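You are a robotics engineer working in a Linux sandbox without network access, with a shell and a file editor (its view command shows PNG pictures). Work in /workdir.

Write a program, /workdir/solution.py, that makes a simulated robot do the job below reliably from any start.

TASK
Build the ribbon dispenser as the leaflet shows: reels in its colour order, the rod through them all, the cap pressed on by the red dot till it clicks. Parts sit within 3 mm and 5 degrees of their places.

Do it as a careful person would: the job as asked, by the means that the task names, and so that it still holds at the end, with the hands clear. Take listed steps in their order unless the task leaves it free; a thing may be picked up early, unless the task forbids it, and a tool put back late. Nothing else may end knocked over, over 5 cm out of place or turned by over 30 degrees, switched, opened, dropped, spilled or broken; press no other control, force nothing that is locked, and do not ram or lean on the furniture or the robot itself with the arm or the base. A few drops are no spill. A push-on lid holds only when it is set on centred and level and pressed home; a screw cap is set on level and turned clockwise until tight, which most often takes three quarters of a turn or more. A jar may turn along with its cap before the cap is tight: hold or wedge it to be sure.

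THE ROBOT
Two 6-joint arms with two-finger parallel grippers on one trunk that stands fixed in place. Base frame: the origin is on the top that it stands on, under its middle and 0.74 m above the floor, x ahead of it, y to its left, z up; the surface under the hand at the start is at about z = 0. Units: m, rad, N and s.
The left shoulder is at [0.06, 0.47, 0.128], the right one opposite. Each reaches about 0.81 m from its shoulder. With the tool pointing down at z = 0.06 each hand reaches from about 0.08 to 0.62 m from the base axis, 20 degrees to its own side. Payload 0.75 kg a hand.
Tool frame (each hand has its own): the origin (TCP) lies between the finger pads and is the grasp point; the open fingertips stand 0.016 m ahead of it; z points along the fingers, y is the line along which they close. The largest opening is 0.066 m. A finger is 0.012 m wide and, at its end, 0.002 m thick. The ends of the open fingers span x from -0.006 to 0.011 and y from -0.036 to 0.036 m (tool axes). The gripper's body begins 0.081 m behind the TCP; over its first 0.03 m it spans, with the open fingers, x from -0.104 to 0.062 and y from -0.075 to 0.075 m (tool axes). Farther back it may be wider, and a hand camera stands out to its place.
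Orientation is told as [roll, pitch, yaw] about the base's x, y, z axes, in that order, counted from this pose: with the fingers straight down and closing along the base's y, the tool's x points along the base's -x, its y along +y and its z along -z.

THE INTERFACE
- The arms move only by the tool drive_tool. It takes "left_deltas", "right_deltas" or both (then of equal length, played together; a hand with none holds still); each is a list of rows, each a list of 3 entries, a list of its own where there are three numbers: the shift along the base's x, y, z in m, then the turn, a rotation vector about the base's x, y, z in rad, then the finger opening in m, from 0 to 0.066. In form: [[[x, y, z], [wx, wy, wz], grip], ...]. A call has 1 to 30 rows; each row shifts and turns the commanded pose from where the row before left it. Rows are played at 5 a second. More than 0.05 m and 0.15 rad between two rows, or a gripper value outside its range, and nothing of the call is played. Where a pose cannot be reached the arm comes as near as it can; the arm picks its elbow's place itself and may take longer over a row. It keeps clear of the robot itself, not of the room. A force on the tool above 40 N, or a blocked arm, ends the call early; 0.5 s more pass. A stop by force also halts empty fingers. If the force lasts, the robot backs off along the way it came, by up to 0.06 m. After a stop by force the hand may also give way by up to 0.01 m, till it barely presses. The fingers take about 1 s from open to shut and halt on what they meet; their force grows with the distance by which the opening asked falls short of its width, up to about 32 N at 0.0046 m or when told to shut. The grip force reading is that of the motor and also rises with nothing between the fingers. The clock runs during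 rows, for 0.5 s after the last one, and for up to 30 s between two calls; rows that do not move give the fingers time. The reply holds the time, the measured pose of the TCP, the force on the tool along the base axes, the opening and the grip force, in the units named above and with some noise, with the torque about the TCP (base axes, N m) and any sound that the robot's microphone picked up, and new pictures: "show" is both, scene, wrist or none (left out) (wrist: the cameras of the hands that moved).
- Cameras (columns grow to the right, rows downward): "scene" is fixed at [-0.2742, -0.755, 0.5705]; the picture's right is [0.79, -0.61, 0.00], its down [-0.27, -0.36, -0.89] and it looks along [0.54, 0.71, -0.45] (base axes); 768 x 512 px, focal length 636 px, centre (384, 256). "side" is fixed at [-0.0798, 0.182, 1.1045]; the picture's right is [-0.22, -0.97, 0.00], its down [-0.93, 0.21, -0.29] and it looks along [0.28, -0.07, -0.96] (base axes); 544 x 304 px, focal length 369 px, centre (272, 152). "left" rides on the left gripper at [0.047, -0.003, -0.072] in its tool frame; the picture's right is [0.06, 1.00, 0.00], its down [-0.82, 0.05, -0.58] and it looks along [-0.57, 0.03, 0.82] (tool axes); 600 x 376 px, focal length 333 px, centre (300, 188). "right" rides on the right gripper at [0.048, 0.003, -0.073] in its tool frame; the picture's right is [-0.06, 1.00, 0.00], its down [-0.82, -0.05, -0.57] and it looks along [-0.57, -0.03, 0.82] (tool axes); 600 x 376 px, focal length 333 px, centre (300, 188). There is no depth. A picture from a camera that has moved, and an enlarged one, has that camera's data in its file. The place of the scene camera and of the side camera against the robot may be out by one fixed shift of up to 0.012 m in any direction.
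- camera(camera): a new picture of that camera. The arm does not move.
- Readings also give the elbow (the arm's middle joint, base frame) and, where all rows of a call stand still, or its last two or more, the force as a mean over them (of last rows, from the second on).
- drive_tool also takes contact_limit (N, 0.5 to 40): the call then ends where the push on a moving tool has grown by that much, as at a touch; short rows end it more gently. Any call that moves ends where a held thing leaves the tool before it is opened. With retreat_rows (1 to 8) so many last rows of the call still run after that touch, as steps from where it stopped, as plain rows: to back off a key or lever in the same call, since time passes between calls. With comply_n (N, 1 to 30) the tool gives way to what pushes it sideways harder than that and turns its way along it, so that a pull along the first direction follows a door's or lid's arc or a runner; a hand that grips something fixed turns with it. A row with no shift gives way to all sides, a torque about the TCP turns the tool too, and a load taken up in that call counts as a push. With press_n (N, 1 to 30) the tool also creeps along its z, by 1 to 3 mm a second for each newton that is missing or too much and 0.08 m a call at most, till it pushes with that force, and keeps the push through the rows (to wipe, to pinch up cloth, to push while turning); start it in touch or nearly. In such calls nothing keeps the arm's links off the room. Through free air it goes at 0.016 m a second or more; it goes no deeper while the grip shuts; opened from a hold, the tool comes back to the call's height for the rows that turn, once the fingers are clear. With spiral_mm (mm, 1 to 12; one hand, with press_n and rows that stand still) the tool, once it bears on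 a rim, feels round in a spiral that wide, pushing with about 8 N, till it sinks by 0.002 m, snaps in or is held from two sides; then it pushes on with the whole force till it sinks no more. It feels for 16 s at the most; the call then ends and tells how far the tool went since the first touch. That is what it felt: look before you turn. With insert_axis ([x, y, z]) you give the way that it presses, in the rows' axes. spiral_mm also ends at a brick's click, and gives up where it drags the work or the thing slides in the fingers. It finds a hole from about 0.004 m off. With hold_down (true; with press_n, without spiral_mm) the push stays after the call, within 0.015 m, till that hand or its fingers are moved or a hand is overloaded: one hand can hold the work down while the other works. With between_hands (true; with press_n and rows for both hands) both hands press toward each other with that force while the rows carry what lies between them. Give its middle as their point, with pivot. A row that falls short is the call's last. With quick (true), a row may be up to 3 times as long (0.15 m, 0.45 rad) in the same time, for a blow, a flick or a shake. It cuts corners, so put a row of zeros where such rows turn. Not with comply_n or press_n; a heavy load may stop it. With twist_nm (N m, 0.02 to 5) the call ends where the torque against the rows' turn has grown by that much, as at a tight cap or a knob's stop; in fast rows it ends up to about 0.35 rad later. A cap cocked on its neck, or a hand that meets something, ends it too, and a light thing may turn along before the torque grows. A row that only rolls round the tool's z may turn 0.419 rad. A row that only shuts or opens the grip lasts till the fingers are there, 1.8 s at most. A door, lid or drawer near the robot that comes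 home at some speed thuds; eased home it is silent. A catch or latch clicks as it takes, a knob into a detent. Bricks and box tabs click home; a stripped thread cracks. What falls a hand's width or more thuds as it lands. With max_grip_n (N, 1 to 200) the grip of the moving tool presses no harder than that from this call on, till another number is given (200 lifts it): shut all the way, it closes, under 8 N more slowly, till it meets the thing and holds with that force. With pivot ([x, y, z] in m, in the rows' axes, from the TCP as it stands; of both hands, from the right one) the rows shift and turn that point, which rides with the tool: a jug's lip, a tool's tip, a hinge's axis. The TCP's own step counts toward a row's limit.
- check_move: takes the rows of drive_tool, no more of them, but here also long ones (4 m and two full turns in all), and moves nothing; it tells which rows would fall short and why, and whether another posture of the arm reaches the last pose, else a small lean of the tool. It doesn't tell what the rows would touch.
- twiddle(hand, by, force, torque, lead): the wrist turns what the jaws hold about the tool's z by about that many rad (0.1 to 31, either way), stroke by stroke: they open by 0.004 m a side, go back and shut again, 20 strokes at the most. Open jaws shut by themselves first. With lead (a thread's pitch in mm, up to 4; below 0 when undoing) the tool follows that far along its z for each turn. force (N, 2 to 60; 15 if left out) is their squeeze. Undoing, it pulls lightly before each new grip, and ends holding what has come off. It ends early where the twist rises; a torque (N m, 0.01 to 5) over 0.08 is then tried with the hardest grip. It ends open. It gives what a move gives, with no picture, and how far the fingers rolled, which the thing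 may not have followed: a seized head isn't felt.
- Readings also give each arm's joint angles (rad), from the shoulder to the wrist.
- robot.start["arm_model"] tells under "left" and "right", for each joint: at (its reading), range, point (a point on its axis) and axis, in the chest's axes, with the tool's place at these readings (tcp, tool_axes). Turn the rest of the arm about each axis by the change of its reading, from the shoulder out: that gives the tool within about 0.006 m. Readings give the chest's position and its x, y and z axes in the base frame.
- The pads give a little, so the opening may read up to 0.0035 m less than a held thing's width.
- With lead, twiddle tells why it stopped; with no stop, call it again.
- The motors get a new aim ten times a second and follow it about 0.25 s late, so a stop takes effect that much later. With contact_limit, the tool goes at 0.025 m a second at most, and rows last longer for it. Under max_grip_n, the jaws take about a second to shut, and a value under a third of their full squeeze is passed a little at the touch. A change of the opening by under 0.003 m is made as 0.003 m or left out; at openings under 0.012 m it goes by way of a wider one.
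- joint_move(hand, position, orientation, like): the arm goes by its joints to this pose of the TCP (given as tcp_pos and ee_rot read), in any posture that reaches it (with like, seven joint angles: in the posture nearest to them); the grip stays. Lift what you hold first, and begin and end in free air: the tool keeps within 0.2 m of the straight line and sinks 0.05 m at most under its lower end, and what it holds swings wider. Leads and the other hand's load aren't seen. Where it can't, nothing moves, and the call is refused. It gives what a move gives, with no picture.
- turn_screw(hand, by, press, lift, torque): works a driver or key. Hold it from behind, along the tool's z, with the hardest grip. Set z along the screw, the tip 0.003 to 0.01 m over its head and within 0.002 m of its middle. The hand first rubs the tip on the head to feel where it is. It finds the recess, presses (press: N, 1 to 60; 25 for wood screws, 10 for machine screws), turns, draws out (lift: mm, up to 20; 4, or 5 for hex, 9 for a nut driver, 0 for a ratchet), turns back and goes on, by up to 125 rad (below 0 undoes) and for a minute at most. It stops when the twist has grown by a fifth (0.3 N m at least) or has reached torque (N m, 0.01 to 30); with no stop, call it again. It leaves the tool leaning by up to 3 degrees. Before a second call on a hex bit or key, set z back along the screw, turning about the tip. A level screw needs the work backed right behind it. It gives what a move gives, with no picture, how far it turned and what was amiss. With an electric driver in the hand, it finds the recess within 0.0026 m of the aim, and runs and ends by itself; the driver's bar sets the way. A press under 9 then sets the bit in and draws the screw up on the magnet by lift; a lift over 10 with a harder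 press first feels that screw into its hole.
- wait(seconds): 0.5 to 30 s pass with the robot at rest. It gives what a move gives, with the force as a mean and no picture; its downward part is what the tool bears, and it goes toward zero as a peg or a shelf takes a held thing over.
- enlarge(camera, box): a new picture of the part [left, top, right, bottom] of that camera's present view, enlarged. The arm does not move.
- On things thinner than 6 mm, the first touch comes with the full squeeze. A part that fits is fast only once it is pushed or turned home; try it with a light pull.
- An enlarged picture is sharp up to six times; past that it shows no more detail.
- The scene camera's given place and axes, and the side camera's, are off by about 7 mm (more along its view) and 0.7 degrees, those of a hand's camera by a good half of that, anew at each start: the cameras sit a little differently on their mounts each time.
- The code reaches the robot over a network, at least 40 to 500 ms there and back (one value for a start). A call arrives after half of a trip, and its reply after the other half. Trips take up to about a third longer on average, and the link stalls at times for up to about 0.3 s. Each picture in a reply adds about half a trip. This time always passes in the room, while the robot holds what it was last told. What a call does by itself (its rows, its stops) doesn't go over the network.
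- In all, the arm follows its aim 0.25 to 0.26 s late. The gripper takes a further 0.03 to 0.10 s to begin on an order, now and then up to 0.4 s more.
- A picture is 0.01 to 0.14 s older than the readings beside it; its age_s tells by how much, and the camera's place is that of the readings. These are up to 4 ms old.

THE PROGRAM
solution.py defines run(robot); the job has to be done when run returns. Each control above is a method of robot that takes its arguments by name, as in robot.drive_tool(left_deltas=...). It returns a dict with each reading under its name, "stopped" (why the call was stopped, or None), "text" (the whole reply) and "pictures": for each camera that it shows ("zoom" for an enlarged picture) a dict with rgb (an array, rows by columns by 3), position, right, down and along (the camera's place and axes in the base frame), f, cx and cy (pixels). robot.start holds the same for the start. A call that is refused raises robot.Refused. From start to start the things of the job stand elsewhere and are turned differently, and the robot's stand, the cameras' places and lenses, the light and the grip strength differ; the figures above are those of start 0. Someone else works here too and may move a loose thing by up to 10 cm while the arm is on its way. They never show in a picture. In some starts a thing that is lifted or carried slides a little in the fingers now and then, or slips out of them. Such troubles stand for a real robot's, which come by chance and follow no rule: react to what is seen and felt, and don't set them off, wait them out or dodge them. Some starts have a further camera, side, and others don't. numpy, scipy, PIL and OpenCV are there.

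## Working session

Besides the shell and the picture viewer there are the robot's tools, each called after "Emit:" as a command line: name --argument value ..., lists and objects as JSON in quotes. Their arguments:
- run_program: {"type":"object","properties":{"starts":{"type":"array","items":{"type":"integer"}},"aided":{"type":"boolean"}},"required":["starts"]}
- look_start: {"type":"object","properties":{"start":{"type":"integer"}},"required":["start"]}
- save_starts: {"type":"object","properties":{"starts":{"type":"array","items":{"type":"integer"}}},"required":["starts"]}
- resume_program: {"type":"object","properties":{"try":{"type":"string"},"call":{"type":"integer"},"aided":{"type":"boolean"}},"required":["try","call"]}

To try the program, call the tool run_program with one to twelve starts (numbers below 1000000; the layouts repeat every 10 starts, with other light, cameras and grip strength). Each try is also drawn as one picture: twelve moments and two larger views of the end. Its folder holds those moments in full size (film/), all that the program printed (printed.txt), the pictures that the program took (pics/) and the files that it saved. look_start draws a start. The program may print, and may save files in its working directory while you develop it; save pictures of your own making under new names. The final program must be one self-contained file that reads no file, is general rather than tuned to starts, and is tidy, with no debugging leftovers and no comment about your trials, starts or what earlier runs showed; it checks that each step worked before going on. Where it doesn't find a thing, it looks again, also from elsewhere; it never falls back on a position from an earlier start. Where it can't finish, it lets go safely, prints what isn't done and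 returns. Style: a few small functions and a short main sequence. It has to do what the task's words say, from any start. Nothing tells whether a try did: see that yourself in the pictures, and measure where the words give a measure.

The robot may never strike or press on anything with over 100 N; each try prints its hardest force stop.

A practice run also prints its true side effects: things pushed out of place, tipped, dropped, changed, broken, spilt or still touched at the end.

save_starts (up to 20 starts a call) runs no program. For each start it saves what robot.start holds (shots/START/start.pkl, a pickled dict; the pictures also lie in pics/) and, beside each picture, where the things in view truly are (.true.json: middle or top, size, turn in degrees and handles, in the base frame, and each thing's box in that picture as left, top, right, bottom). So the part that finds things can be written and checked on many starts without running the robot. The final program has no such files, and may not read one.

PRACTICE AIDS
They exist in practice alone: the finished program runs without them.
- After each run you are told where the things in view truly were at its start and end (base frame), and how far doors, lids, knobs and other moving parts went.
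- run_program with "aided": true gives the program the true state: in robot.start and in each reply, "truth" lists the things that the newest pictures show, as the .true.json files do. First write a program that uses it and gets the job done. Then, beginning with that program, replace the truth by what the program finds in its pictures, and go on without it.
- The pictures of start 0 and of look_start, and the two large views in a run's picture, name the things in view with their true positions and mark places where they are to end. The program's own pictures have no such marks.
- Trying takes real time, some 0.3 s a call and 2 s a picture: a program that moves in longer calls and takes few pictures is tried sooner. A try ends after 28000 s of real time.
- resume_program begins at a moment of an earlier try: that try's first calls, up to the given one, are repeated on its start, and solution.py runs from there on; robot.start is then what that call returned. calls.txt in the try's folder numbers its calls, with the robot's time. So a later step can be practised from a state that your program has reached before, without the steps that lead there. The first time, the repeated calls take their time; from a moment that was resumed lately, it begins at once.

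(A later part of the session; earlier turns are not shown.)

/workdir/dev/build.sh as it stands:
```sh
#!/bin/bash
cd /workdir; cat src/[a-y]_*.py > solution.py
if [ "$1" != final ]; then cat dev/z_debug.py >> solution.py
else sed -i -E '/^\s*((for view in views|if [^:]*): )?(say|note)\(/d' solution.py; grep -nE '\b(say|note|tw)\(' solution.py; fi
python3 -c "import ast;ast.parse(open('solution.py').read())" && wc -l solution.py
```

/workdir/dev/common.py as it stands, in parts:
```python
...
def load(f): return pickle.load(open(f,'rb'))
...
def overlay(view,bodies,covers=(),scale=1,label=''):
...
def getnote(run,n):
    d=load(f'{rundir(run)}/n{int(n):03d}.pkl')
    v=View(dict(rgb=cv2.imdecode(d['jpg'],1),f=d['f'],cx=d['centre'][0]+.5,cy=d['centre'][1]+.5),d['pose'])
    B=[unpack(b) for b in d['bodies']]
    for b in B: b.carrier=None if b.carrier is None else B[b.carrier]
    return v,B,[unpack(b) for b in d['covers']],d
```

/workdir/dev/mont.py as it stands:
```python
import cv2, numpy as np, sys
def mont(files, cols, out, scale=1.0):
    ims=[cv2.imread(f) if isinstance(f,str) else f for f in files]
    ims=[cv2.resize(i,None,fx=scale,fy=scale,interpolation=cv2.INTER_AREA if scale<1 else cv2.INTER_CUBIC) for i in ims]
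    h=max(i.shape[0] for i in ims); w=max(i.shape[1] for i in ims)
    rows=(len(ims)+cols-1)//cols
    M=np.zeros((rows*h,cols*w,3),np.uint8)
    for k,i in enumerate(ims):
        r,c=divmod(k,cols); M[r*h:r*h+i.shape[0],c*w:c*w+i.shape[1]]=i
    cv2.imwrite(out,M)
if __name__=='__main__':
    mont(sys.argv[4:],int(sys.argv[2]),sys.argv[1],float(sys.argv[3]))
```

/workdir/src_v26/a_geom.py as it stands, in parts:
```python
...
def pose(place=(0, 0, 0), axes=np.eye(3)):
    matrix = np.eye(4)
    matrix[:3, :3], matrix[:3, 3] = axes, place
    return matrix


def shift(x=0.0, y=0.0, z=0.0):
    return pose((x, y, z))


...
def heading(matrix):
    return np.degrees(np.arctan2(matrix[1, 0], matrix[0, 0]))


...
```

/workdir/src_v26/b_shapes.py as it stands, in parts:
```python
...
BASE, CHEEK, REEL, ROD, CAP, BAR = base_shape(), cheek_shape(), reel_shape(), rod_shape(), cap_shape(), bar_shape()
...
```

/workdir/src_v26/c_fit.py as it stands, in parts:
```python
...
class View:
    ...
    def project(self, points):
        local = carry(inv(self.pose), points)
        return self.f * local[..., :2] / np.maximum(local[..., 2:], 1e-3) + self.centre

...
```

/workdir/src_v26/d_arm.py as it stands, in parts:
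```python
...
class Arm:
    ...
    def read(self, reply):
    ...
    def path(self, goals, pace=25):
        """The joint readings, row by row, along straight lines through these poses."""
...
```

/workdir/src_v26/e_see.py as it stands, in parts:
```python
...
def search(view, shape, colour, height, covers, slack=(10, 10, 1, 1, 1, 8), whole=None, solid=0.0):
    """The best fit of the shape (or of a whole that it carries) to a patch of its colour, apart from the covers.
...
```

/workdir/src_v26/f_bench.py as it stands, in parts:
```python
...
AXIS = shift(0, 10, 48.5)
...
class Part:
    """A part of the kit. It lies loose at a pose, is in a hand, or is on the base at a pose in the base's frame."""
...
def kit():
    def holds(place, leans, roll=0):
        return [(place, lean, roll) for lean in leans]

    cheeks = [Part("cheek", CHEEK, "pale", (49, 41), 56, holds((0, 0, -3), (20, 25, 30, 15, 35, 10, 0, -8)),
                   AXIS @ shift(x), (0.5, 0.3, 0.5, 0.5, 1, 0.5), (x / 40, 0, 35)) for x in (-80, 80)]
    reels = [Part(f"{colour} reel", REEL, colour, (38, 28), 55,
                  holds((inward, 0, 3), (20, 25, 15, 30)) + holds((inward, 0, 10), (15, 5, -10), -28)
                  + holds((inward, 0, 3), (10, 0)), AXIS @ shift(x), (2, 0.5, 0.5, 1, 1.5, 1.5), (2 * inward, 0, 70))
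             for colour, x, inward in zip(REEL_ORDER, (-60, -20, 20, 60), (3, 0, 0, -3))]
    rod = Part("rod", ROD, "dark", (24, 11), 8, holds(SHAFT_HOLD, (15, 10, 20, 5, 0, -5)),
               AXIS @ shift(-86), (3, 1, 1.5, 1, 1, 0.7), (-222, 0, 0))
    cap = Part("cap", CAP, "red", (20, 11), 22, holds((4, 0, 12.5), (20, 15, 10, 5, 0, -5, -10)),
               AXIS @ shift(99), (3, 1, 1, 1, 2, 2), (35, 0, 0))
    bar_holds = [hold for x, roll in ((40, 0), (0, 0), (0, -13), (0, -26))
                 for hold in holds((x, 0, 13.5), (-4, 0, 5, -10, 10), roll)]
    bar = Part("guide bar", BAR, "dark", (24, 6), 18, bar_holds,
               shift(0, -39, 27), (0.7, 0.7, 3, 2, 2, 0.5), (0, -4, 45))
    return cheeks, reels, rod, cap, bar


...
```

Emit:
run_program --starts '[9707,9505]'

```text
start 9707: the program ran to its end; ended at 929 s after 556 calls; force stops 0; side effects: none; picture: runs/059_start9707/film.png
truly, at the start (base frame, m): dispenser base middle [0.204, -0.039, 0.018], turned -83.0 degrees; dispenser cheek middle [0.232, -0.254, 0.043], turned -81.0 degrees; dispenser cheek middle [0.242, -0.313, 0.043], turned -81.0 degrees; red satin reel middle [0.233, 0.2, 0.038], turned -88.0 degrees; yellow satin reel middle [0.228, 0.32, 0.038], turned -88.0 degrees; green satin reel middle [0.235, 0.14, 0.038], turned -88.0 degrees; blue satin reel middle [0.23, 0.26, 0.038], turned -88.0 degrees; guide bar middle [0.258, -0.412, 0.024], turned -81.0 degrees; reel rod middle [0.085, 0.222, 0.024], turned -1.0 degrees; red rod cap middle [0.144, -0.329, 0.02], turned 101.0 degrees; leaflet middle [0.447, 0.036, 0.133], turned -97.0 degrees; reel cradle middle [0.231, 0.23, 0.008], turned -88.0 degrees; rod rest middle [0.086, 0.218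, 0.012], turned -91.0 degrees; orange overlock cone middle [0.53, 0.405, 0.051], turned -90.0 degrees; parts board middle [0.247, -0.348, 0.009], turned -81.0 degrees; cap rest middle [0.144, -0.329, 0.006], turned -79.0 degrees
truly, at the end (base frame, m): dispenser base middle [0.204, -0.045, 0.018], turned -83.0 degrees; dispenser cheek middle [0.223, -0.123, 0.042], turned -83.0 degrees; dispenser cheek middle [0.204, 0.035, 0.042], turned -83.0 degrees; red satin reel middle [0.207, 0.014, 0.048], turned -83.0 degrees; yellow satin reel middle [0.212, -0.025, 0.048], turned -83.0 degrees; green satin reel middle [0.216, -0.065, 0.048], turned -83.0 degrees; blue satin reel middle [0.221, -0.102, 0.048], turned -83.0 degrees; guide bar middle [0.165, -0.049, 0.027], turned -83.0 degrees; reel rod middle [0.213, -0.038, 0.048], turned 7.0 degrees; red rod cap middle [0.226, -0.143, 0.048], turned -173.0 degrees; parts board middle [0.248, -0.347, 0.009], turned -81.0 degrees; cap rest middle [0.144, -0.329, 0.006], turned -79.0 degrees; reel cradle middle [0.229, 0.23, 0.008], turned -88.0 degrees; orange overlock cone middle [0.53, 0.405, 0.051], turned -90.0 degrees; rod rest middle [0.086, 0.218, 0.012], turned -91.0 degrees; teal overlock cone middle [0.55, 0.48, 0.051], turned -90.0 degrees
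Trouble with the cap: the cap is out of reach
Trouble with the cap: the cap is out of reach
Trouble with the guide bar: a move was cut short: stopped in row 6 (right hand): the held thing left the tool; the commanded pose is now the measured one
Done.

start 9505: the program ran to its end; ended at 974 s after 536 calls; force stops 0; side effects: none; picture: runs/059_start9505/film.png
truly, at the start (base frame, m): dispenser base middle [0.202, -0.045, 0.018], turned -58.0 degrees; dispenser cheek middle [0.326, -0.224, 0.043], turned -118.0 degrees; dispenser cheek middle [0.298, -0.277, 0.043], turned -118.0 degrees; red satin reel middle [0.223, 0.182, 0.038], turned -76.0 degrees; yellow satin reel middle [0.194, 0.298, 0.038], turned -76.0 degrees; green satin reel middle [0.238, 0.124, 0.038], turned -76.0 degrees; blue satin reel middle [0.208, 0.24, 0.038], turned -76.0 degrees; guide bar middle [0.251, -0.365, 0.024], turned -118.0 degrees; reel rod middle [0.024, 0.224, 0.024], turned -23.0 degrees; red rod cap middle [0.015, -0.286, 0.02], turned 94.0 degrees; leaflet middle [0.464, 0.063, 0.133], turned -95.0 degrees; reel cradle middle [0.216, 0.211, 0.008], turned -76.0 degrees; parts board middle [0.281, -0.307, 0.009], turned -118.0 degrees; rod rest middle [0.023, 0.22, 0.012], turned -113.0 degrees; orange overlock cone middle [0.53, 0.405, 0.051], turned -90.0 degrees
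truly, at the end (base frame, m): dispenser base middle [0.203, -0.049, 0.018], turned -57.0 degrees; dispenser cheek middle [0.255, -0.11, 0.042], turned -57.0 degrees; dispenser cheek middle [0.168, 0.023, 0.042], turned -57.0 degrees; red satin reel middle [0.18, 0.006, 0.048], turned -57.0 degrees; yellow satin reel middle [0.201, -0.027, 0.048], turned -57.0 degrees; green satin reel middle [0.223, -0.061, 0.048], turned -57.0 degrees; blue satin reel middle [0.245, -0.094, 0.048], turned -57.0 degrees; guide bar middle [0.171, -0.071, 0.027], turned -57.0 degrees; reel rod middle [0.208, -0.039, 0.048], turned 33.0 degrees; red rod cap middle [0.266, -0.126, 0.048], turned 33.0 degrees; parts board middle [0.281, -0.307, 0.009], turned -118.0 degrees; reel cradle middle [0.212, 0.211, 0.008], turned -76.0 degrees; orange overlock cone middle [0.53, 0.405, 0.051], turned -90.0 degrees; teal overlock cone middle [0.55, 0.48, 0.051], turned -90.0 degrees; cap rest middle [0.016, -0.286, 0.006], turned -86.0 degrees; rod rest middle [0.022, 0.22, 0.012], turned -113.0 degrees
Trouble with the cap: a move was cut short: out of reach
Done.
```

```bash
cd /workdir; grep -nE "STEP|CHECK|REACH|hold |Trouble" runs/059_start9707/log.txt | sed -n '/STEP 8/,$p' | cut -c1-480 | awk 'NR<=26 || /hold |STEP/' | head -50
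```

```text
299:[c317 t570 p51] STEP 8 call 317
301:[c322 t579 p52]   CHECK right hand would fall short: row 2, 3, 4, 5, 6, 7, 8 (row 2: the arm would meet the robot's body; short by 0.013 m and 0.0 rad; another posture of the arm reaches the last pose)
303:[c323 t579 p52]   CHECK right hand would fall short: row 2, 3, 4, 5, 6, 7, 8 (row 2: the arm would meet the robot's body; short by 0.004 m and 0.0 rad; another posture of the arm reaches the last pose)
305:[c324 t579 p53]   CHECK right hand would fall short: row 3, 4, 5, 6, 7, 8 (row 3: the arm would meet the robot's body; short by 0.053 m and 0.0 rad; another posture of the arm reaches the last pose)
307:[c325 t579 p53]   CHECK right hand would fall short: row 3, 4, 5, 6, 7, 8 (row 3: the arm would meet the robot's body; short by 0.046 m and 0.0 rad; another posture of the arm reaches the last pose)
309:[c326 t579 p53]   CHECK right hand would fall short: row 3, 4, 5, 6, 7, 8 (row 3: the arm would meet the robot's body; short by 0.039 m and 0.0 rad; another posture of the arm reaches the last pose)
311:[c327 t579 p54]   CHECK right hand would fall short: row 3, 5, 6, 7, 8 (row 3: the arm would meet the robot's body; short by 0.033 m and 0.0 rad; another posture of the arm reaches the last pose)
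313:[c328 t579 p54]   CHECK right hand would fall short: row 3, 5, 6, 7 (row 3: the arm would meet the robot's body; short by 0.025 m and 0.0 rad; another posture of the arm reaches the last pose)
315:[c329 t579 p54]   CHECK right hand would fall short: row 2, 3, 4, 5, 6, 7, 8 (row 2: the arm would meet the robot's body; short by 0.013 m and 0.0 rad; another posture of the arm reaches the last pose)
317:[c330 t579 p54]   CHECK right hand would fall short: row 2, 3, 4, 5, 6, 7, 8 (row 2: the arm would meet the robot's body; short by 0.004 m and 0.0 rad; another posture of the arm reaches the last pose)
319:[c331 t579 p55]   CHECK right hand would fall short: row 3, 4, 5, 6, 7, 8 (row 3: the arm would meet the robot's body; short by 0.053 m and 0.0 rad; another posture of the arm reaches the last pose)
321:[c332 t579 p55]   CHECK right hand would fall short: row 3, 4, 5, 6, 7, 8 (row 3: the arm would meet the robot's body; short by 0.046 m and 0.0 rad; another posture of the arm reaches the last pose)
323:[c333 t579 p55]   CHECK right hand would fall short: row 3, 4, 5, 6, 7, 8 (row 3: the arm would meet the robot's body; short by 0.039 m and 0.0 rad; another posture of the arm reaches the last pose)
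325:[c334 t579 p56]   CHECK right hand would fall short: row 3, 5, 6, 7 (row 3: the arm would meet the robot's body; short by 0.033 m and 0.0 rad; another posture of the arm reaches the last pose)
327:[c335 t579 p56]   CHECK right hand would fall short: row 3, 5, 6, 7 (row 3: the arm would meet the robot's body; short by 0.025 m and 0.0 rad; another posture of the arm reaches the last pose)
329:[c336 t579 p56]   CHECK right hand would fall short: row 2, 3, 4, 5, 6, 7, 8 (row 2: the arm would meet the robot's body; short by 0.013 m and 0.0 rad; another posture of the arm reaches the last pose)
331:[c337 t579 p56]   CHECK right hand would fall short: row 2, 3, 4, 5, 6, 7, 8 (row 2: the arm would meet the robot's body; short by 0.004 m and 0.0 rad; another posture of the arm reaches the last pose)
333:[c338 t579 p57]   CHECK right hand would fall short: row 3, 4, 5, 6, 7, 8 (row 3: the arm would meet the robot's body; short by 0.053 m and 0.0 rad; another posture of the arm reaches the last pose)
335:[c339 t579 p57]   CHECK right hand would fall short: row 3, 4, 5, 6, 7, 8 (row 3: the arm would meet the robot's body; short by 0.046 m and 0.0 rad; another posture of the arm reaches the last pose)
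337:[c340 t579 p57]   CHECK right hand would fall short: row 3, 4, 5, 6, 7 (row 3: the arm would meet the robot's body; short by 0.039 m and 0.0 rad; another posture of the arm reaches the last pose)
339:[c341 t579 p58]   CHECK right hand would fall short: row 3, 5, 6, 7 (row 3: the arm would meet the robot's body; short by 0.033 m and 0.0 rad; another posture of the arm reaches the last pose)
341:[c342 t579 p58]   CHECK right hand would fall short: row 3, 5, 6, 7 (row 3: the arm would meet the robot's body; short by 0.025 m and 0.0 rad; another posture of the arm reaches the last pose)
346:[c351 t602 p59]   CHECK right hand would fall short: row 3, 5, 6, 7 (row 3: the arm would meet the robot's body; short by 0.039 m and 0.0 rad; another posture of the arm reaches the last pose)
348:[c352 t602 p59]   CHECK right hand would fall short: row 3, 5, 6, 7 (row 3: the arm would meet the robot's body; short by 0.028 m and 0.0 rad; another posture of the arm reaches the last pose)
350:[c353 t602 p59]   CHECK right hand would fall short: row 3, 5, 6, 7 (row 3: the arm would meet the robot's body; short by 0.021 m and 0.0 rad; another posture of the arm reaches the last pose)
352:[c354 t602 p60]   CHECK right hand would fall short: row 3, 5, 6, 7 (row 3: the arm would meet the robot's body; short by 0.017 m and 0.0 rad; another posture of the arm reaches the last pose)
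419:[c399 t635 p68] hold (4, 0, 12.5) -10 0 margin 4
480:[c493 t800 p81] STEP 9 call 493
484:[c504 t824 p85] hold (40, 0, 13.5) -4 0 margin 10
489:[c519 t854 p86] hold (40, 0, 13.5) -4 0 margin 10
```

```bash
cd /workdir; sed -n '/STEP 8/,/STEP 9/p' runs/059_start9505/log.txt | cut -c1-420 | head -50
```

```text
[c361 t662 p52] STEP 8 call 361
[c366 t672 p53] #141 cap ['CAP 0.90/37 [ 0.2 -0.  -0.1  0.  -1.1 -5.9]']
[c367 t672 p53] hold (4, 0, 12.5) 20 0 margin 10
[c371 t683 p57] #142 pick cap [-3.4  0.5 -1.9 -0.3  0.4 89.9] z 17.8 ['CAP 0.99/62 [ 0.5  3.4 -2.1  0.   0.4 -0.1]']
[c372 t683 p57] hold (4, 0, 12.5) 20 0 margin 10
[c376 t697 p57] #143 pick cap [ 3.3 -0.8 -1.4 -0.1 -0.1  0.2] z 16.5 ['CAP 0.92/81 [ 3.3 -0.8 -1.4 -0.1 -0.1  0.2]']
[c379 t703 p57]   REACH time_s: 702.9 left_tcp_pos: [0.1493, 0.0365, 0.0491] left_ee_rot: [-0.028, -0.36, -0.939] left_force: [0.5, -0.7, -0.7] left_moment: [0.06, 0.01, 0.04] left_opening: 0.0188 left_gripper_force: 32.8 left_joint angles: [1.431, 0.241, 0.0, 1.929, -0.236, 0.654, 0.651] left_elbow: [0.078, 0.3421, 0.4049] right_tcp_pos: [0.0177, -0.2912, 0.0428] right_ee_rot: [-0.033, -0.351, 1.737] right_force: [-
[c379 t703 p57]   << drive_tool {'right hand out of reach, approached as far as the arm can': "row 4 (row 4: the arm would meet the robot's body; short by 0.003 m and 0.0 rad)"}
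[c379 t703 p57] TROUBLE cap a move was cut short: out of reach
[c384 t710 p58]   CHECK right hand would fall short: row 3, 5, 6, 7 (row 3: the arm would meet the robot's body; short by 0.01 m and 0.0 rad; another posture of the arm reaches the last pose)
[c384 t710 p58]    unreachable right hand would fall short: row 3, 5, 6, 7 (row 3: the arm would meet the robot's body; short by 0.01 m and 0.0 rad; another posture of the arm reaches the last pose)
[c385 t710 p58]   CHECK right hand would fall short: row 5 (row 5: the arm would meet the robot's body; short by 0.004 m and 0.0 rad; another posture of the arm reaches the last pose)
[c385 t710 p58]    unreachable right hand would fall short: row 5 (row 5: the arm would meet the robot's body; short by 0.004 m and 0.0 rad; another posture of the arm reaches the last pose)
[c386 t710 p58] hold (4, 0, 12.5) 10 0 margin 10
[c389 t715 p62] #144 pick cap [ 0.5 -0.1  1.  -0.1  0.3 -0.2] z 17.5 ['CAP 0.88/77 [ 0.5 -0.1  1.  -0.1  0.3 -0.2]']
[c393 t727 p62] grip 21.1 [ 0.13 -0.34  0.79 -0.27  0.04  0.09]
[c399 t740 p62] #145 measure cap [ 0.3  0.1  1.4  0.   0.3 -0.1] ['CAP 0.92/78 [ 0.3  0.1  1.4  0.   0.3 -0.1]']
[c399 t740 p62] #146 sight [ 0.8  0.6  1.2 -0.2 -0.1 -0.2] ['BASE 0.97/6 [-0.4  0.   0.2  0.2  0.2  0. ]', 'CHEEK 0.00/0', 'CHEEK 1.00/77', 'REEL 1.00/1', 'REEL 0.97/34', 'REEL 0.99/138', 'REEL 1.00/170']
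[c399 t740 p62]    learn right [ 0.86  0.32  0.45 -0.54  0.29 -0.11] chi 2.04
[c402 t745 p62] #147 measure cap [ 0.2 -0.1  0.2  0.  -0.2  0.2] ['CAP 0.98/78 [ 0.2 -0.1  0.2  0.  -0.2  0.2]']
[c402 t745 p63] #148 sight [ 0.3  0.7  0.   0.6  0.2 -0. ] ['BASE 0.88/10 [-0.1  0.1  0.3  0.2  0.2 -0. ]', 'CHEEK 0.00/0', 'CHEEK 0.98/67', 'REEL 0.83/5', 'REEL 1.00/64', 'REEL 1.00/173', 'REEL 1.00/162']
[c402 t745 p63]    learn right [ 0.9   0.99  0.43  0.09  0.44 -0.13] chi 3.57
[c402 t745 p63] line up cap [17.5  0.   0. ] [ 0.17  0.21  0.16 -0.56 -0.52  0.31] in hand [ -1.55   0.    11.33 179.32  -0.21 -15.56]
[c403 t748 p63] enter cap [11.94  1.08 -1.5  -0.22 -0.53 -0.28] [ 2.9 -3.9  1.9]
[c404 t748 p63] #149 measure cap [ 0.1 -0.   0.   0.   0.4 -0.1] ['CAP 0.95/78 [ 0.1 -0.   0.   0.   0.4 -0.1]']
[c404 t748 p63] #150 sight [-0.1 -0.5  0.1 -0.6 -0.1  0.4] ['BASE 0.99/39 [ 0.  -0.2  0.6 -0.1  0.2  0.1]', 'CHEEK 0.00/0', 'CHEEK 0.96/62', 'REEL 1.00/8', 'REEL 0.99/68', 'REEL 0.99/169', 'REEL 1.00/158']
[c404 t748 p63]    learn right [ 0.33  0.08  0.54 -0.56  0.35  0.32] chi 3.25
[c404 t748 p63] entered cap [12.23  0.22 -1.61  0.43 -0.04 -0.79] in hand [ -1.5    0.01  11.28 179.38  -0.08 -14.92]
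[c408 t754 p63] #151 measure cap [-0.1  0.  -0.1  0.   0.1  0.1] ['CAP 0.96/77 [-0.1  0.  -0.1  0.   0.1  0.1]']
[c408 t754 p64] #152 sight [-0.  -0.2  0.1  0.1  0.1 -0. ] ['BASE 0.95/11 [-0.1 -0.2  0.5 -0.   0.3  0.1]', 'CHEEK 0.00/0', 'CHEEK 0.99/66', 'REEL 1.00/6', 'REEL 1.00/65', 'REEL 1.00/172', 'REEL 1.00/161']
[c408 t754 p64]    learn right [ 0.11 -0.12  0.65 -0.46  0.48  0.22] chi 2.48
[c408 t754 p64] line up cap [17.5  0.   0. ] [-0.73  0.02 -0.36 -0.12  0.04 -0.  ] in hand [ -1.56  -0.01  11.35 179.38  -0.16 -14.77]
[c409 t757 p64] enter cap [10.06 -0.23 -0.55 -0.1  -0.27 -0.23] [ 0.2 -0.9 -1.9]
[c410 t757 p64] #153 measure cap [-0.1 -0.1 -0.1  0.  -0.1  0.3] ['CAP 0.96/77 [-0.1 -0.1 -0.1  0.  -0.1  0.3]']
[c410 t757 p64] #154 sight [ 1.9  0.6 -0.8  0.2 -0.4 -0.1] ['BASE 0.97/61 [ 0.1 -0.1  0.6 -0.   0.1  0.1]', 'CHEEK 0.00/0', 'CHEEK 0.97/56', 'REEL 0.95/15', 'REEL 1.00/89', 'REEL 0.99/176', 'REEL 1.00/152']
[c410 t757 p64]    learn right [ 1.92  0.47 -0.21 -0.29  0.07  0.08] chi 8.98
[c410 t757 p64] entered cap [ 8.45 -0.53 -0.62 -0.27  0.01  0.13] in hand [ -1.6    0.07  11.46 179.35  -0.58 -14.95]
[c411 t759 p64] press [-103.98   -2.63    0.45] [108.14  -1.08  10.72] [-3.39  0.66 -2.7 ] [ 0.56 -0.6  -1.1 ] ['left', 'right']
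[c412 t760 p64] press [-103.85   -2.6     0.55] [107.24  -1.21  11.02] [-5.24  1.84 -1.2 ] [ 3.49 -5.46 -2.02] ['left', 'right']
[c413 t762 p64] press [-102.63   -2.24    0.74] [105.04  -1.31  12.19] [-2.    0.22  1.  ] [  4.93 -10.43  -2.65] ['left', 'right']
[c414 t763 p64] press [-102.49   -2.21    0.74] [104.93  -1.09  11.8 ] [-10.19   2.65   1.3 ] [  6.14 -10.03  -1.24] ['left', 'right']
[c415 t764 p64] press [-102.21   -1.94    0.27] [105.05  -0.19  10.71] [-17.5    5.7    0.81] [  8.14 -12.64   0.75] ['left', 'right']
[c416 t765 p64] press [-102.06   -2.06   -0.11] [105.32   0.23  10.62] [-20.85   6.78   3.11] [  8.75 -10.42   1.16] ['left', 'right']
[c417 t766 p64] press [-102.06   -2.05   -0.21] [105.26   0.5   11.02] [-20.71   6.81   3.21] [ 9.44 -9.91  0.46] ['right']
[c418 t767 p64] press [-101.43   -2.18   -0.13] [106.     0.97  11.13] [-9.39  0.19  5.89] [ 9.26 -6.13  4.68] ['right']
[c419 t769 p64] press [-101.43   -2.18   -0.33] [105.89   1.14  11.03] [-10.29   1.74   4.3 ] [10.26 -5.69  3.88] ['right']
[c420 t770 p64] press [-101.51   -2.11   -0.53] [105.82   1.21  11.02] [-11.5    0.97   4.89] [10.33 -4.67  4.39] ['right']
[c421 t771 p64] press [-101.44   -1.64   -0.93] [105.74   1.26  11.02] [-9.24 -0.14  6.29] [11.38 -3.22  6.1 ] ['right']
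[c422 t772 p64]   << drive_tool {'heard': 'snap'}
[c422 t772 p64] press [-101.46   -1.48   -1.25] [104.67   1.05  10.51] [-8.6  -0.45  8.49] [11.2   3.29 12.93] ['right']
```

```bash
cd /workdir; dev/build.sh final; cmp solution.py solution_final_v26.py && echo same; sed -n '/STEP 8/,/STEP 9/p' runs/059_start9707/log.txt | grep -vE "CHECK|press|learn|sight" | cut -c1-200 | awk '!/unreachable/ || /row 3: .*short by 0.0[0-2]/ || !/row 3/' | cut -c1-190 | head -44; cat dev/common.py | head -40; cat dev/t_caprest.py | head -30
```

```text
1376 solution.py
same
[c317 t570 p51] STEP 8 call 317
[c321 t579 p52] #138 cap ['CAP 0.86/33 [ 0.   0.  -0.1  0.  -0.  -1.3]']
[c322 t579 p52]    unreachable right hand would fall short: row 2, 3, 4, 5, 6, 7, 8 (row 2: the arm would meet the robot's body; short by 0.013 m and 0.0 rad; another posture of the arm reac
[c323 t579 p52]    unreachable right hand would fall short: row 2, 3, 4, 5, 6, 7, 8 (row 2: the arm would meet the robot's body; short by 0.004 m and 0.0 rad; another posture of the arm reac
[c328 t579 p54]    unreachable right hand would fall short: row 3, 5, 6, 7 (row 3: the arm would meet the robot's body; short by 0.025 m and 0.0 rad; another posture of the arm reaches the l
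[c329 t579 p54]    unreachable right hand would fall short: row 2, 3, 4, 5, 6, 7, 8 (row 2: the arm would meet the robot's body; short by 0.013 m and 0.0 rad; another posture of the arm reac
[c330 t579 p54]    unreachable right hand would fall short: row 2, 3, 4, 5, 6, 7, 8 (row 2: the arm would meet the robot's body; short by 0.004 m and 0.0 rad; another posture of the arm reac
[c335 t579 p56]    unreachable right hand would fall short: row 3, 5, 6, 7 (row 3: the arm would meet the robot's body; short by 0.025 m and 0.0 rad; another posture of the arm reaches the l
[c336 t579 p56]    unreachable right hand would fall short: row 2, 3, 4, 5, 6, 7, 8 (row 2: the arm would meet the robot's body; short by 0.013 m and 0.0 rad; another posture of the arm reac
[c337 t579 p56]    unreachable right hand would fall short: row 2, 3, 4, 5, 6, 7, 8 (row 2: the arm would meet the robot's body; short by 0.004 m and 0.0 rad; another posture of the arm reac
[c342 t579 p58]    unreachable right hand would fall short: row 3, 5, 6, 7 (row 3: the arm would meet the robot's body; short by 0.025 m and 0.0 rad; another posture of the arm reaches the l
[c342 t579 p58] TROUBLE cap the cap is out of reach
[c347 t598 p58] #139 cap []
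[c350 t602 p59] #140 cap ['CAP 0.83/42 [ 0.   0.1  0.   0.  -0.7  0.9]']
[c352 t602 p59]    unreachable right hand would fall short: row 3, 5, 6, 7 (row 3: the arm would meet the robot's body; short by 0.028 m and 0.0 rad; another posture of the arm reaches the l
[c353 t602 p59]    unreachable right hand would fall short: row 3, 5, 6, 7 (row 3: the arm would meet the robot's body; short by 0.021 m and 0.0 rad; another posture of the arm reaches the l
[c354 t602 p60]    unreachable right hand would fall short: row 3, 5, 6, 7 (row 3: the arm would meet the robot's body; short by 0.017 m and 0.0 rad; another posture of the arm reaches the l
[c355 t602 p60]    unreachable right hand would fall short: row 3, 5, 7 (row 3: the arm would meet the robot's body; short by 0.013 m and 0.0 rad; another posture of the arm reaches the last
[c356 t602 p60]    unreachable right hand would fall short: row 3, 5, 7 (row 3: the arm would meet the robot's body; short by 0.008 m and 0.0 rad; another posture of the arm reaches the last
[c357 t602 p60]    unreachable right hand would fall short: row 3, 5, 7 (row 3: the arm would meet the robot's body; short by 0.005 m and 0.0 rad; another posture of the arm reaches the last
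[c359 t602 p61]    unreachable right hand would fall short: row 3, 5, 6, 7 (row 3: the arm would meet the robot's body; short by 0.028 m and 0.0 rad; another posture of the arm reaches the l
[c360 t602 p61]    unreachable right hand would fall short: row 3, 5, 6, 7 (row 3: the arm would meet the robot's body; short by 0.021 m and 0.0 rad; another posture of the arm reaches the l
[c361 t602 p61]    unreachable right hand would fall short: row 3, 5, 6, 7 (row 3: the arm would meet the robot's body; short by 0.017 m and 0.0 rad; another posture of the arm reaches the l
[c362 t602 p61]    unreachable right hand would fall short: row 3, 5, 6, 7 (row 3: the arm would meet the robot's body; short by 0.013 m and 0.0 rad; another posture of the arm reaches the l
[c363 t602 p61]    unreachable right hand would fall short: row 3, 5, 6, 7 (row 3: the arm would meet the robot's body; short by 0.008 m and 0.0 rad; another posture of the arm reaches the l
[c364 t602 p62]    unreachable right hand would fall short: row 3, 5, 7 (row 3: the arm would meet the robot's body; short by 0.005 m and 0.0 rad; another posture of the arm reaches the last
[c366 t602 p62]    unreachable right hand would fall short: row 3, 5, 6, 7 (row 3: the arm would meet the robot's body; short by 0.028 m and 0.0 rad; another posture of the arm reaches the l
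[c367 t602 p62]    unreachable right hand would fall short: row 3, 5, 6, 7 (row 3: the arm would meet the robot's body; short by 0.021 m and 0.0 rad; another posture of the arm reaches the l
[c368 t602 p62]    unreachable right hand would fall short: row 3, 5, 6, 7 (row 3: the arm would meet the robot's body; short by 0.017 m and 0.0 rad; another posture of the arm reaches the l
[c369 t602 p63]    unreachable right hand would fall short: row 3, 5, 6, 7 (row 3: the arm would meet the robot's body; short by 0.013 m and 0.0 rad; another posture of the arm reaches the l
[c370 t602 p63]    unreachable right hand would fall short: row 3, 5, 6, 7 (row 3: the arm would meet the robot's body; short by 0.008 m and 0.0 rad; another posture of the arm reaches the l
[c371 t602 p63]    unreachable right hand would fall short: row 3, 5, 6, 7 (row 3: the arm would meet the robot's body; short by 0.005 m and 0.0 rad; another posture of the arm reaches the l
[c371 t602 p63] TROUBLE cap the cap is out of reach
[c376 t619 p64] #141 cap ['CAP 0.89/22 [-0.3 -0.1  0.1 -0.   0.3 -2.9]']
[c379 t625 p64] #142 cap []
[c382 t630 p64] #143 cap []
[c385 t635 p65] #144 cap ['CAP 0.87/38 [-0.1 -0.4 -0.1 -0.  -0.1 -2.1]']
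[c387 t635 p65]    unreachable right hand would fall short: row 3, 5, 6, 7 (row 3: the arm would meet the robot's body; short by 0.022 m and 0.0 rad; another posture of the arm reaches the l
[c388 t635 p65]    unreachable right hand would fall short: row 3, 5, 6, 7 (row 3: the arm would meet the robot's body; short by 0.017 m and 0.0 rad; another posture of the arm reaches the l
[c389 t635 p66]    unreachable right hand would fall short: row 3, 5, 7 (row 3: the arm would meet the robot's body; short by 0.012 m and 0.0 rad; another posture of the arm reaches the last
[c390 t635 p66]    unreachable right hand would fall short: row 3, 5, 7 (row 3: the arm would meet the robot's body; short by 0.007 m and 0.0 rad; another posture of the arm reaches the last
[c391 t635 p66]    unreachable right hand would fall short: row 5, 7 (row 5: the arm would meet the robot's body; short by 0.015 m and 0.0 rad; another posture of the arm reaches the last po
[c392 t635 p66]    unreachable right hand would fall short: row 5, 7 (row 5: the arm would meet the robot's body; short by 0.011 m and 0.0 rad; another posture of the arm reaches the last po
[c394 t635 p67]    unreachable right hand would fall short: row 3, 5, 6, 7 (row 3: the arm would meet the robot's body; short by 0.022 m and 0.0 rad; another posture of the arm reaches the l
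import sys,pickle,glob,os
sys.path.insert(0,'/workdir/dev')
from mont import mont
for _f in sorted(glob.glob('/workdir/src/[a-y]_*.py')): exec(compile(open(_f).read(),_f,'exec'),globals())
np.set_printoptions(precision=2,suppress=True,linewidth=190)
def load(f): return pickle.load(open(f,'rb'))
def note(*a): pass
say=print
def campose(p):
    R=np.c_[p['right'],p['down'],p['along']]; u,_,v=np.linalg.svd(R); return pose(np.array(p['position'])*1e3,u@v)
def tw(T): return twist(T)/RADIANS
def overlay(view,bodies,covers=(),scale=1,label=''):
    im=cv2.resize(np.ascontiguousarray(view.rgb[...,::-1]),None,fx=scale,fy=scale,interpolation=cv2.INTER_CUBIC)
    for b in bodies:
        t=Trace(view,b,[*bodies,*covers],3)
        if not len(t.points): continue
        m,w=t.misses(1.0)
        for p,ww in zip(t.pixels,w):
            q=((p+0.5)*scale-0.5)*16
            cv2.circle(im,(int(q[0]),int(q[1])),8,(0,255,0) if ww>0.15 else (255,0,255),-1,cv2.LINE_AA,4)
    cv2.putText(im,label,(3,14),0,0.5,(0,255,255),1)
    return im
def unpack(d):
    b=Body(None,None); b.__dict__.update(d)
    if isinstance(d['shape'],str): b.name=d['shape']; b.shape=globals()[d['shape']]
    else: b.name='?'; b.shape=Shape(); b.shape.__dict__.update(d['shape'])
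    return b
def rundir(r): return r if os.path.isdir(r) else sorted(glob.glob(f'/workdir/runs/{r}*'))[-1]
def getnote(run,n):
    d=load(f'{rundir(run)}/n{int(n):03d}.pkl')
    v=View(dict(rgb=cv2.imdecode(d['jpg'],1),f=d['f'],cx=d['centre'][0]+.5,cy=d['centre'][1]+.5),d['pose'])
    B=[unpack(b) for b in d['bodies']]
    for b in B: b.carrier=None if b.carrier is None else B[b.carrier]
    return v,B,[unpack(b) for b in d['covers']],d
from common import *
import re
for r in sorted(glob.glob('/workdir/runs/01[6-9]_*')):
    for l in open(r+'/log.txt'):
        m=re.search(r'#(\d+) pick cap',l)
        if not m: continue
        try: v,B,C,d=getnote(r,m.group(1))
        except Exception as e: continue
        cap=B[0]
        T=d['truth']; T=T['things'] if isinstance(T,dict) else T
        g=shift(*cap.pose[:2,3])@turn(Z,heading(cap.pose))
        rest=best_fit([v],CAP_REST,around(g,(-4,0,4),(-4,0,4)),C+[cap],(5,5,3,1,1,4),good=1)
        c2=fitted([v],CAP,rest.pose@shift(z=20),C+[rest],(3,1,0.3,1,0.2,1))
        print(r[-11:],'cap z %.1f'%cap.pose[2,3],'%.2f'%cap.match,'rest z %.1f'%rest.pose[2,3],'%.2f/%.0f'%(rest.match,rest.seen),tw(inv(rest.pose)@cap.pose),'on rest %.2f'%c2.match,tw(inv(rest.pose)@c2.pose))
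```

```bash
cd /workdir; for d in runs/04[5-9]_start*7 runs/05*_start*7; do [ -f $d/log.txt ] && echo $d $(sed -n '/STEP 8/,/STEP 9/p' $d/log.txt | grep -E "\] hold|TROUBLE" | cut -d' ' -f4- | tr '\n' '|'); done; grep -h -A8 '"cap rest"' shots/7/pics/*.true.json | grep -o '"name": "cap rest"[^}]*' | head -2
```

```text
runs/045_start7707 hold (4, 0, 12.5) -5 0 margin 0|
runs/053_start7707
runs/059_start9707 TROUBLE cap the cap is out of reach|TROUBLE cap the cap is out of reach|hold (4, 0, 12.5) -10 0 margin 4|
```

```bash
cd /workdir; python3 - <<'E'
import json,glob
for f in glob.glob('shots/[0-9]/pics/*.true.json'):
    for t in json.load(open(f))['things']:
        if t['name']=='cap rest': print(t); raise SystemExit
E
cp -r src src_v26b; python3 - <<'E'
exec(open('/tmp/ed.py').read())
f='/workdir/src/f_bench.py'; s=open(f).read()
a='''    cap = Part("cap", CAP, "red", (20, 11), 22, holds((4, 0, 12.5), (20, 15, 10, 5, 0, -5, -10)),
               AXIS @ shift(99), (3, 1, 1, 1, 2, 2), (35, 0, 0))
'''
b='''    cap_holds = [hold for roll in (0, -11, -22) for hold in holds((4, 0, 12.5), (20, 15, 10, 5, 0, -5, -10), roll)]
    cap = Part("cap", CAP, "red", (20, 11), 22, cap_holds, AXIS @ shift(99), (3, 1, 1, 1, 2, 2), (35, 0, 0))
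'''
assert a in s; open(f,'w').write(s.replace(a,b))
E
rm dev/resume/*; cp runs/059_start9707/state8.pkl dev/resume/9707.pkl; dev/build.sh
```

```text
{'name': 'cap rest', 'centre': [0.1, -0.238, 0.006], 'size': [0.04, 0.04, 0.012], 'yaw': -98.0, 'tilt': 0, 'foot_top_z': [0.0, 0.013], 'box': [332, 96, 350, 109]}
1499 solution.py
```

Emit:
resume_program --try "059_start9707" --call 317

```text
start 9707: the program ran to its end; ended at 854 s after 218 calls; force stops 0; side effects: none; picture: runs/060_start9707/film.png
truly, at the start (base frame, m): dispenser base middle [0.204, -0.039, 0.018], turned -83.0 degrees; dispenser cheek middle [0.232, -0.254, 0.043], turned -81.0 degrees; dispenser cheek middle [0.242, -0.313, 0.043], turned -81.0 degrees; red satin reel middle [0.233, 0.2, 0.038], turned -88.0 degrees; yellow satin reel middle [0.228, 0.32, 0.038], turned -88.0 degrees; green satin reel middle [0.235, 0.14, 0.038], turned -88.0 degrees; blue satin reel middle [0.23, 0.26, 0.038], turned -88.0 degrees; guide bar middle [0.258, -0.412, 0.024], turned -81.0 degrees; reel rod middle [0.085, 0.222, 0.024], turned -1.0 degrees; red rod cap middle [0.144, -0.329, 0.02], turned 101.0 degrees; leaflet middle [0.447, 0.036, 0.133], turned -97.0 degrees; reel cradle middle [0.231, 0.23, 0.008], turned -88.0 degrees; rod rest middle [0.086, 0.218, 0.012], turned -91.0 degrees; orange overlock cone middle [0.53, 0.405, 0.051], turned -90.0 degrees; parts board middle [0.247, -0.348, 0.009], turned -81.0 degrees; cap rest middle [0.144, -0.329, 0.006], turned -79.0 degrees
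truly, at the end (base frame, m): dispenser base middle [0.205, -0.042, 0.018], turned -83.0 degrees; dispenser cheek middle [0.224, -0.12, 0.042], turned -83.0 degrees; dispenser cheek middle [0.204, 0.038, 0.042], turned -83.0 degrees; red satin reel middle [0.207, 0.017, 0.048], turned -83.0 degrees; yellow satin reel middle [0.212, -0.022, 0.048], turned -83.0 degrees; green satin reel middle [0.217, -0.062, 0.048], turned -83.0 degrees; blue satin reel middle [0.222, -0.099, 0.048], turned -83.0 degrees; guide bar middle [0.165, -0.047, 0.027], turned -83.0 degrees; reel rod middle [0.213, -0.035, 0.048], turned 7.0 degrees; red rod cap middle [0.226, -0.139, 0.048], turned 7.0 degrees; parts board middle [0.248, -0.347, 0.009], turned -81.0 degrees; cap rest middle [0.143, -0.328, 0.006], turned -81.0 degrees; reel cradle middle [0.229, 0.23, 0.008], turned -88.0 degrees; orange overlock cone middle [0.53, 0.405, 0.051], turned -90.0 degrees; rod rest middle [0.086, 0.218, 0.012], turned -91.0 degrees; teal overlock cone middle [0.55, 0.48, 0.051], turned -90.0 degrees
Trouble with the cap: the cap is out of reach
Trouble with the guide bar: a move was cut short: stopped in row 6 (right hand): the held thing left the tool; the commanded pose is now the measured one
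Done.
```

```bash
cd /workdir; sed -n '/STEP 8/,/STEP 9/p' runs/060_start9707/log.txt | grep -vE "CHECK|press|learn|sight|unreachable" | cut -c1-200 | head -24; python3 - <<'E'
import sys; sys.path.insert(0,'dev')
from common import *
import re
ims=[]
for r in ('059_start9707','060_start9707'):
    for l in open(f'runs/{r}/log.txt'):
        m=re.search(r'#(\d+) (pick )?cap \[.*CAP',l)
        if m:
            v,B,C,d=getnote(r,m.group(1)); print(r,m.group(0)[:14],B[0].pose[:3,3],round(heading(B[0].pose)),round(B[0].match,2))
            if r[:3]=='060':
                u=v.project(B[0].pose[:3,3]).astype(int); im=overlay(v,B,C,4); x,y=np.clip(u*4-200,0,[2000,1104]); ims.append(im[y:y+400,x:x+400])
cv2.imwrite('dev/m1.png',np.hstack(ims[:4]))
E
```

```text
[c317 t0 p1] STEP 8 call 317
[c320 t577 p2] #1 cap ['CAP 0.85/33 [-0.1  0.  -0.1 -0.  -0.   0. ]']
[c383 t577 p20] TROUBLE cap the cap is out of reach
[c389 t619 p20] #2 cap []
[c392 t623 p21] #3 cap ['CAP 0.90/41 [ 5.9 -2.8 -0.1 -0.  -0.5 -0.4]']
[c405 t623 p24] hold (4, 0, 12.5) -5 -11 margin 10
[c409 t637 p27] #4 pick cap [ 1.7  1.5  3.1  0.2  1.2 -8.5] z 23.1 ['CAP 0.90/73 [ 1.7  1.5  3.1  0.2  1.2 -8.5]']
[c419 t637 p29] hold (4, 0, 12.5) 10 -11 margin 10
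[c422 t649 p29] #5 pick cap [-0.8 -0.9 -3.1  0.   0.1  1. ] z 20.0 ['CAP 0.95/76 [-0.8 -0.9 -3.1  0.   0.1  1. ]']
[c426 t657 p29] grip 21.2 [-1.5   0.1  -0.22  0.39 -0.17  0.04]
[c431 t668 p29] #6 measure cap [ 0.2  0.2 -0.1 -0.   1.  -2.4] ['CAP 0.97/77 [ 0.2  0.2 -0.1 -0.   1.  -2.4]']
[c437 t678 p29] #8 measure cap [-0.   0.1 -0.2 -0.  -0.3 -0.4] ['CAP 0.94/78 [-0.   0.1 -0.2 -0.  -0.3 -0.4]']
[c437 t678 p30] line up cap [17.5  0.   0. ] [ 0.32  0.53  0.05  0.28 -0.34 -0.63] in hand [  -1.61   -0.36   13.28 -179.13   -4.31   14.53]
[c438 t681 p30] enter cap [ 5.96  0.33 -0.46 -0.2  -0.11 -0.27] [2.9 5.  0.5]
[c439 t681 p30] #10 measure cap [ 0.4 -0.1  0.6 -0.   0.3  0.2] ['CAP 0.94/78 [ 0.4 -0.1  0.6 -0.   0.3  0.2]']
[c439 t681 p30] entered cap [ 6.33  0.16  0.22 -0.27  0.1  -0.  ] in hand [  -1.36   -0.26   12.61 -179.18   -4.02   14.02]
[c455 t700 p30]   << drive_tool {'heard': 'snap'}
[c463 t713 p31] #13 measure cap [-0.   0.6 -0.4  0.   0.2 -0.5] ['CAP 0.89/74 [-0.   0.6 -0.4  0.   0.2 -0.5]']
[c463 t713 p31] placed cap 0.89 [-0.04  0.59 -0.44  0.02  0.22 -0.49]
[c463 t713 p31] STEP 9 call 463
059_start9707 #138 cap ['CAP [ 144.93 -331.18   19.84] -169 0.86
059_start9707 #140 cap ['CAP [ 139.16 -331.92   20.03] -74 0.83
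059_start9707 #141 cap ['CAP [ 141.99 -328.64   20.17] -80 0.89
059_start9707 #144 cap ['CAP [ 141.58 -332.66   19.89] -80 0.87
059_start9707 #145 pick cap  [ 143.68 -332.14   23.91] -80 0.95
060_start9707 #1 cap ['CAP [ 144.87 -331.05   19.74] -170 0.85
060_start9707 #3 cap ['CAP [ 142.27 -330.63   19.97] -71 0.9
060_start9707 #4 pick cap [  [ 144.2  -331.65   23.08] -80 0.9
060_start9707 #5 pick cap [- [ 143.17 -331.05   20.02] -79 0.95
```

View /workdir/dev/m1.png

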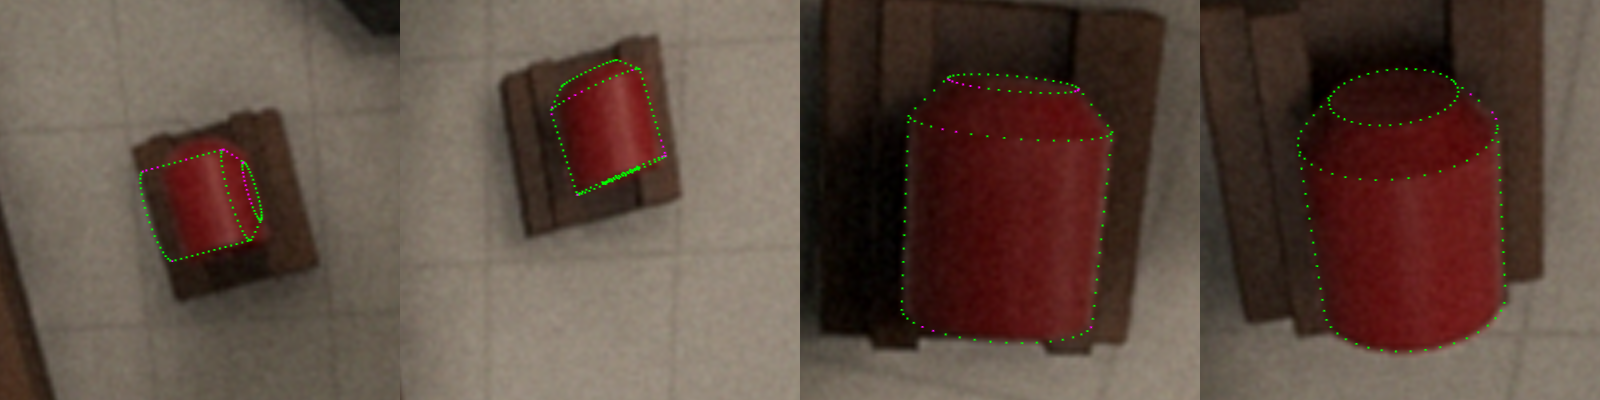

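```bash
cd /workdir; sed -i 's/for roll in (0, -11, -22) for hold/for roll in (0, -11, -19) for hold/' src/f_bench.py; dev/build.sh; sed -i 's/for roll in (0, -11, -19) for hold/for roll in (-19,) for hold/' solution.py; grep -n "cap_holds =" solution.py src/f_bench.py
```

```text
1499 solution.py
solution.py:659:    cap_holds = [hold for roll in (-19,) for hold in holds((4, 0, 12.5), (20, 15, 10, 5, 0, -5, -10), roll)]
src/f_bench.py:41:    cap_holds = [hold for roll in (0, -11, -19) for hold in holds((4, 0, 12.5), (20, 15, 10, 5, 0, -5, -10), roll)]
```

Emit:
resume_program --try "059_start9707" --call 317

```text
start 9707: the program ran to its end; ended at 1159 s after 331 calls; force stops 1, the hardest at 40 N; side effects: none; picture: runs/061_start9707/film.png
truly, at the start (base frame, m): dispenser base middle [0.204, -0.039, 0.018], turned -83.0 degrees; dispenser cheek middle [0.232, -0.254, 0.043], turned -81.0 degrees; dispenser cheek middle [0.242, -0.313, 0.043], turned -81.0 degrees; red satin reel middle [0.233, 0.2, 0.038], turned -88.0 degrees; yellow satin reel middle [0.228, 0.32, 0.038], turned -88.0 degrees; green satin reel middle [0.235, 0.14, 0.038], turned -88.0 degrees; blue satin reel middle [0.23, 0.26, 0.038], turned -88.0 degrees; guide bar middle [0.258, -0.412, 0.024], turned -81.0 degrees; reel rod middle [0.085, 0.222, 0.024], turned -1.0 degrees; red rod cap middle [0.144, -0.329, 0.02], turned 101.0 degrees; leaflet middle [0.447, 0.036, 0.133], turned -97.0 degrees; reel cradle middle [0.231, 0.23, 0.008], turned -88.0 degrees; rod rest middle [0.086, 0.218, 0.012], turned -91.0 degrees; orange overlock cone middle [0.53, 0.405, 0.051], turned -90.0 degrees; parts board middle [0.247, -0.348, 0.009], turned -81.0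 degrees; cap rest middle [0.144, -0.329, 0.006], turned -79.0 degrees
truly, at the end (base frame, m): dispenser base middle [0.204, -0.043, 0.018], turned -83.0 degrees; dispenser cheek middle [0.223, -0.122, 0.042], turned -83.0 degrees; dispenser cheek middle [0.204, 0.037, 0.042], turned -83.0 degrees; red satin reel middle [0.207, 0.016, 0.048], turned -83.0 degrees; yellow satin reel middle [0.212, -0.023, 0.048], turned -83.0 degrees; green satin reel middle [0.216, -0.063, 0.048], turned -83.0 degrees; blue satin reel middle [0.22, -0.101, 0.048], turned -84.0 degrees; guide bar middle [0.165, -0.047, 0.027], turned -83.0 degrees; reel rod middle [0.213, -0.037, 0.048], turned 7.0 degrees; red rod cap middle [0.225, -0.141, 0.048], turned 7.0 degrees; parts board middle [0.248, -0.347, 0.009], turned -81.0 degrees; cap rest middle [0.146, -0.317, 0.006], turned -92.0 degrees; reel cradle middle [0.229, 0.23, 0.008], turned -88.0 degrees; orange overlock cone middle [0.53, 0.405, 0.051], turned -90.0 degrees; rod rest middle [0.086, 0.218, 0.012], turned -91.0 degrees; teal overlock cone middle [0.55, 0.48, 0.051], turned -90.0 degrees
Trouble with the cap: the cap is out of reach
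Trouble with the cap: a move was cut short: stopped in row 1 (right hand): the force on the tool passed its limit at 40 N (the readings are from after the stop); the commanded pose is now the measured one
Trouble with the guide bar: the guide bar does not go onto its pegs
Done.
```

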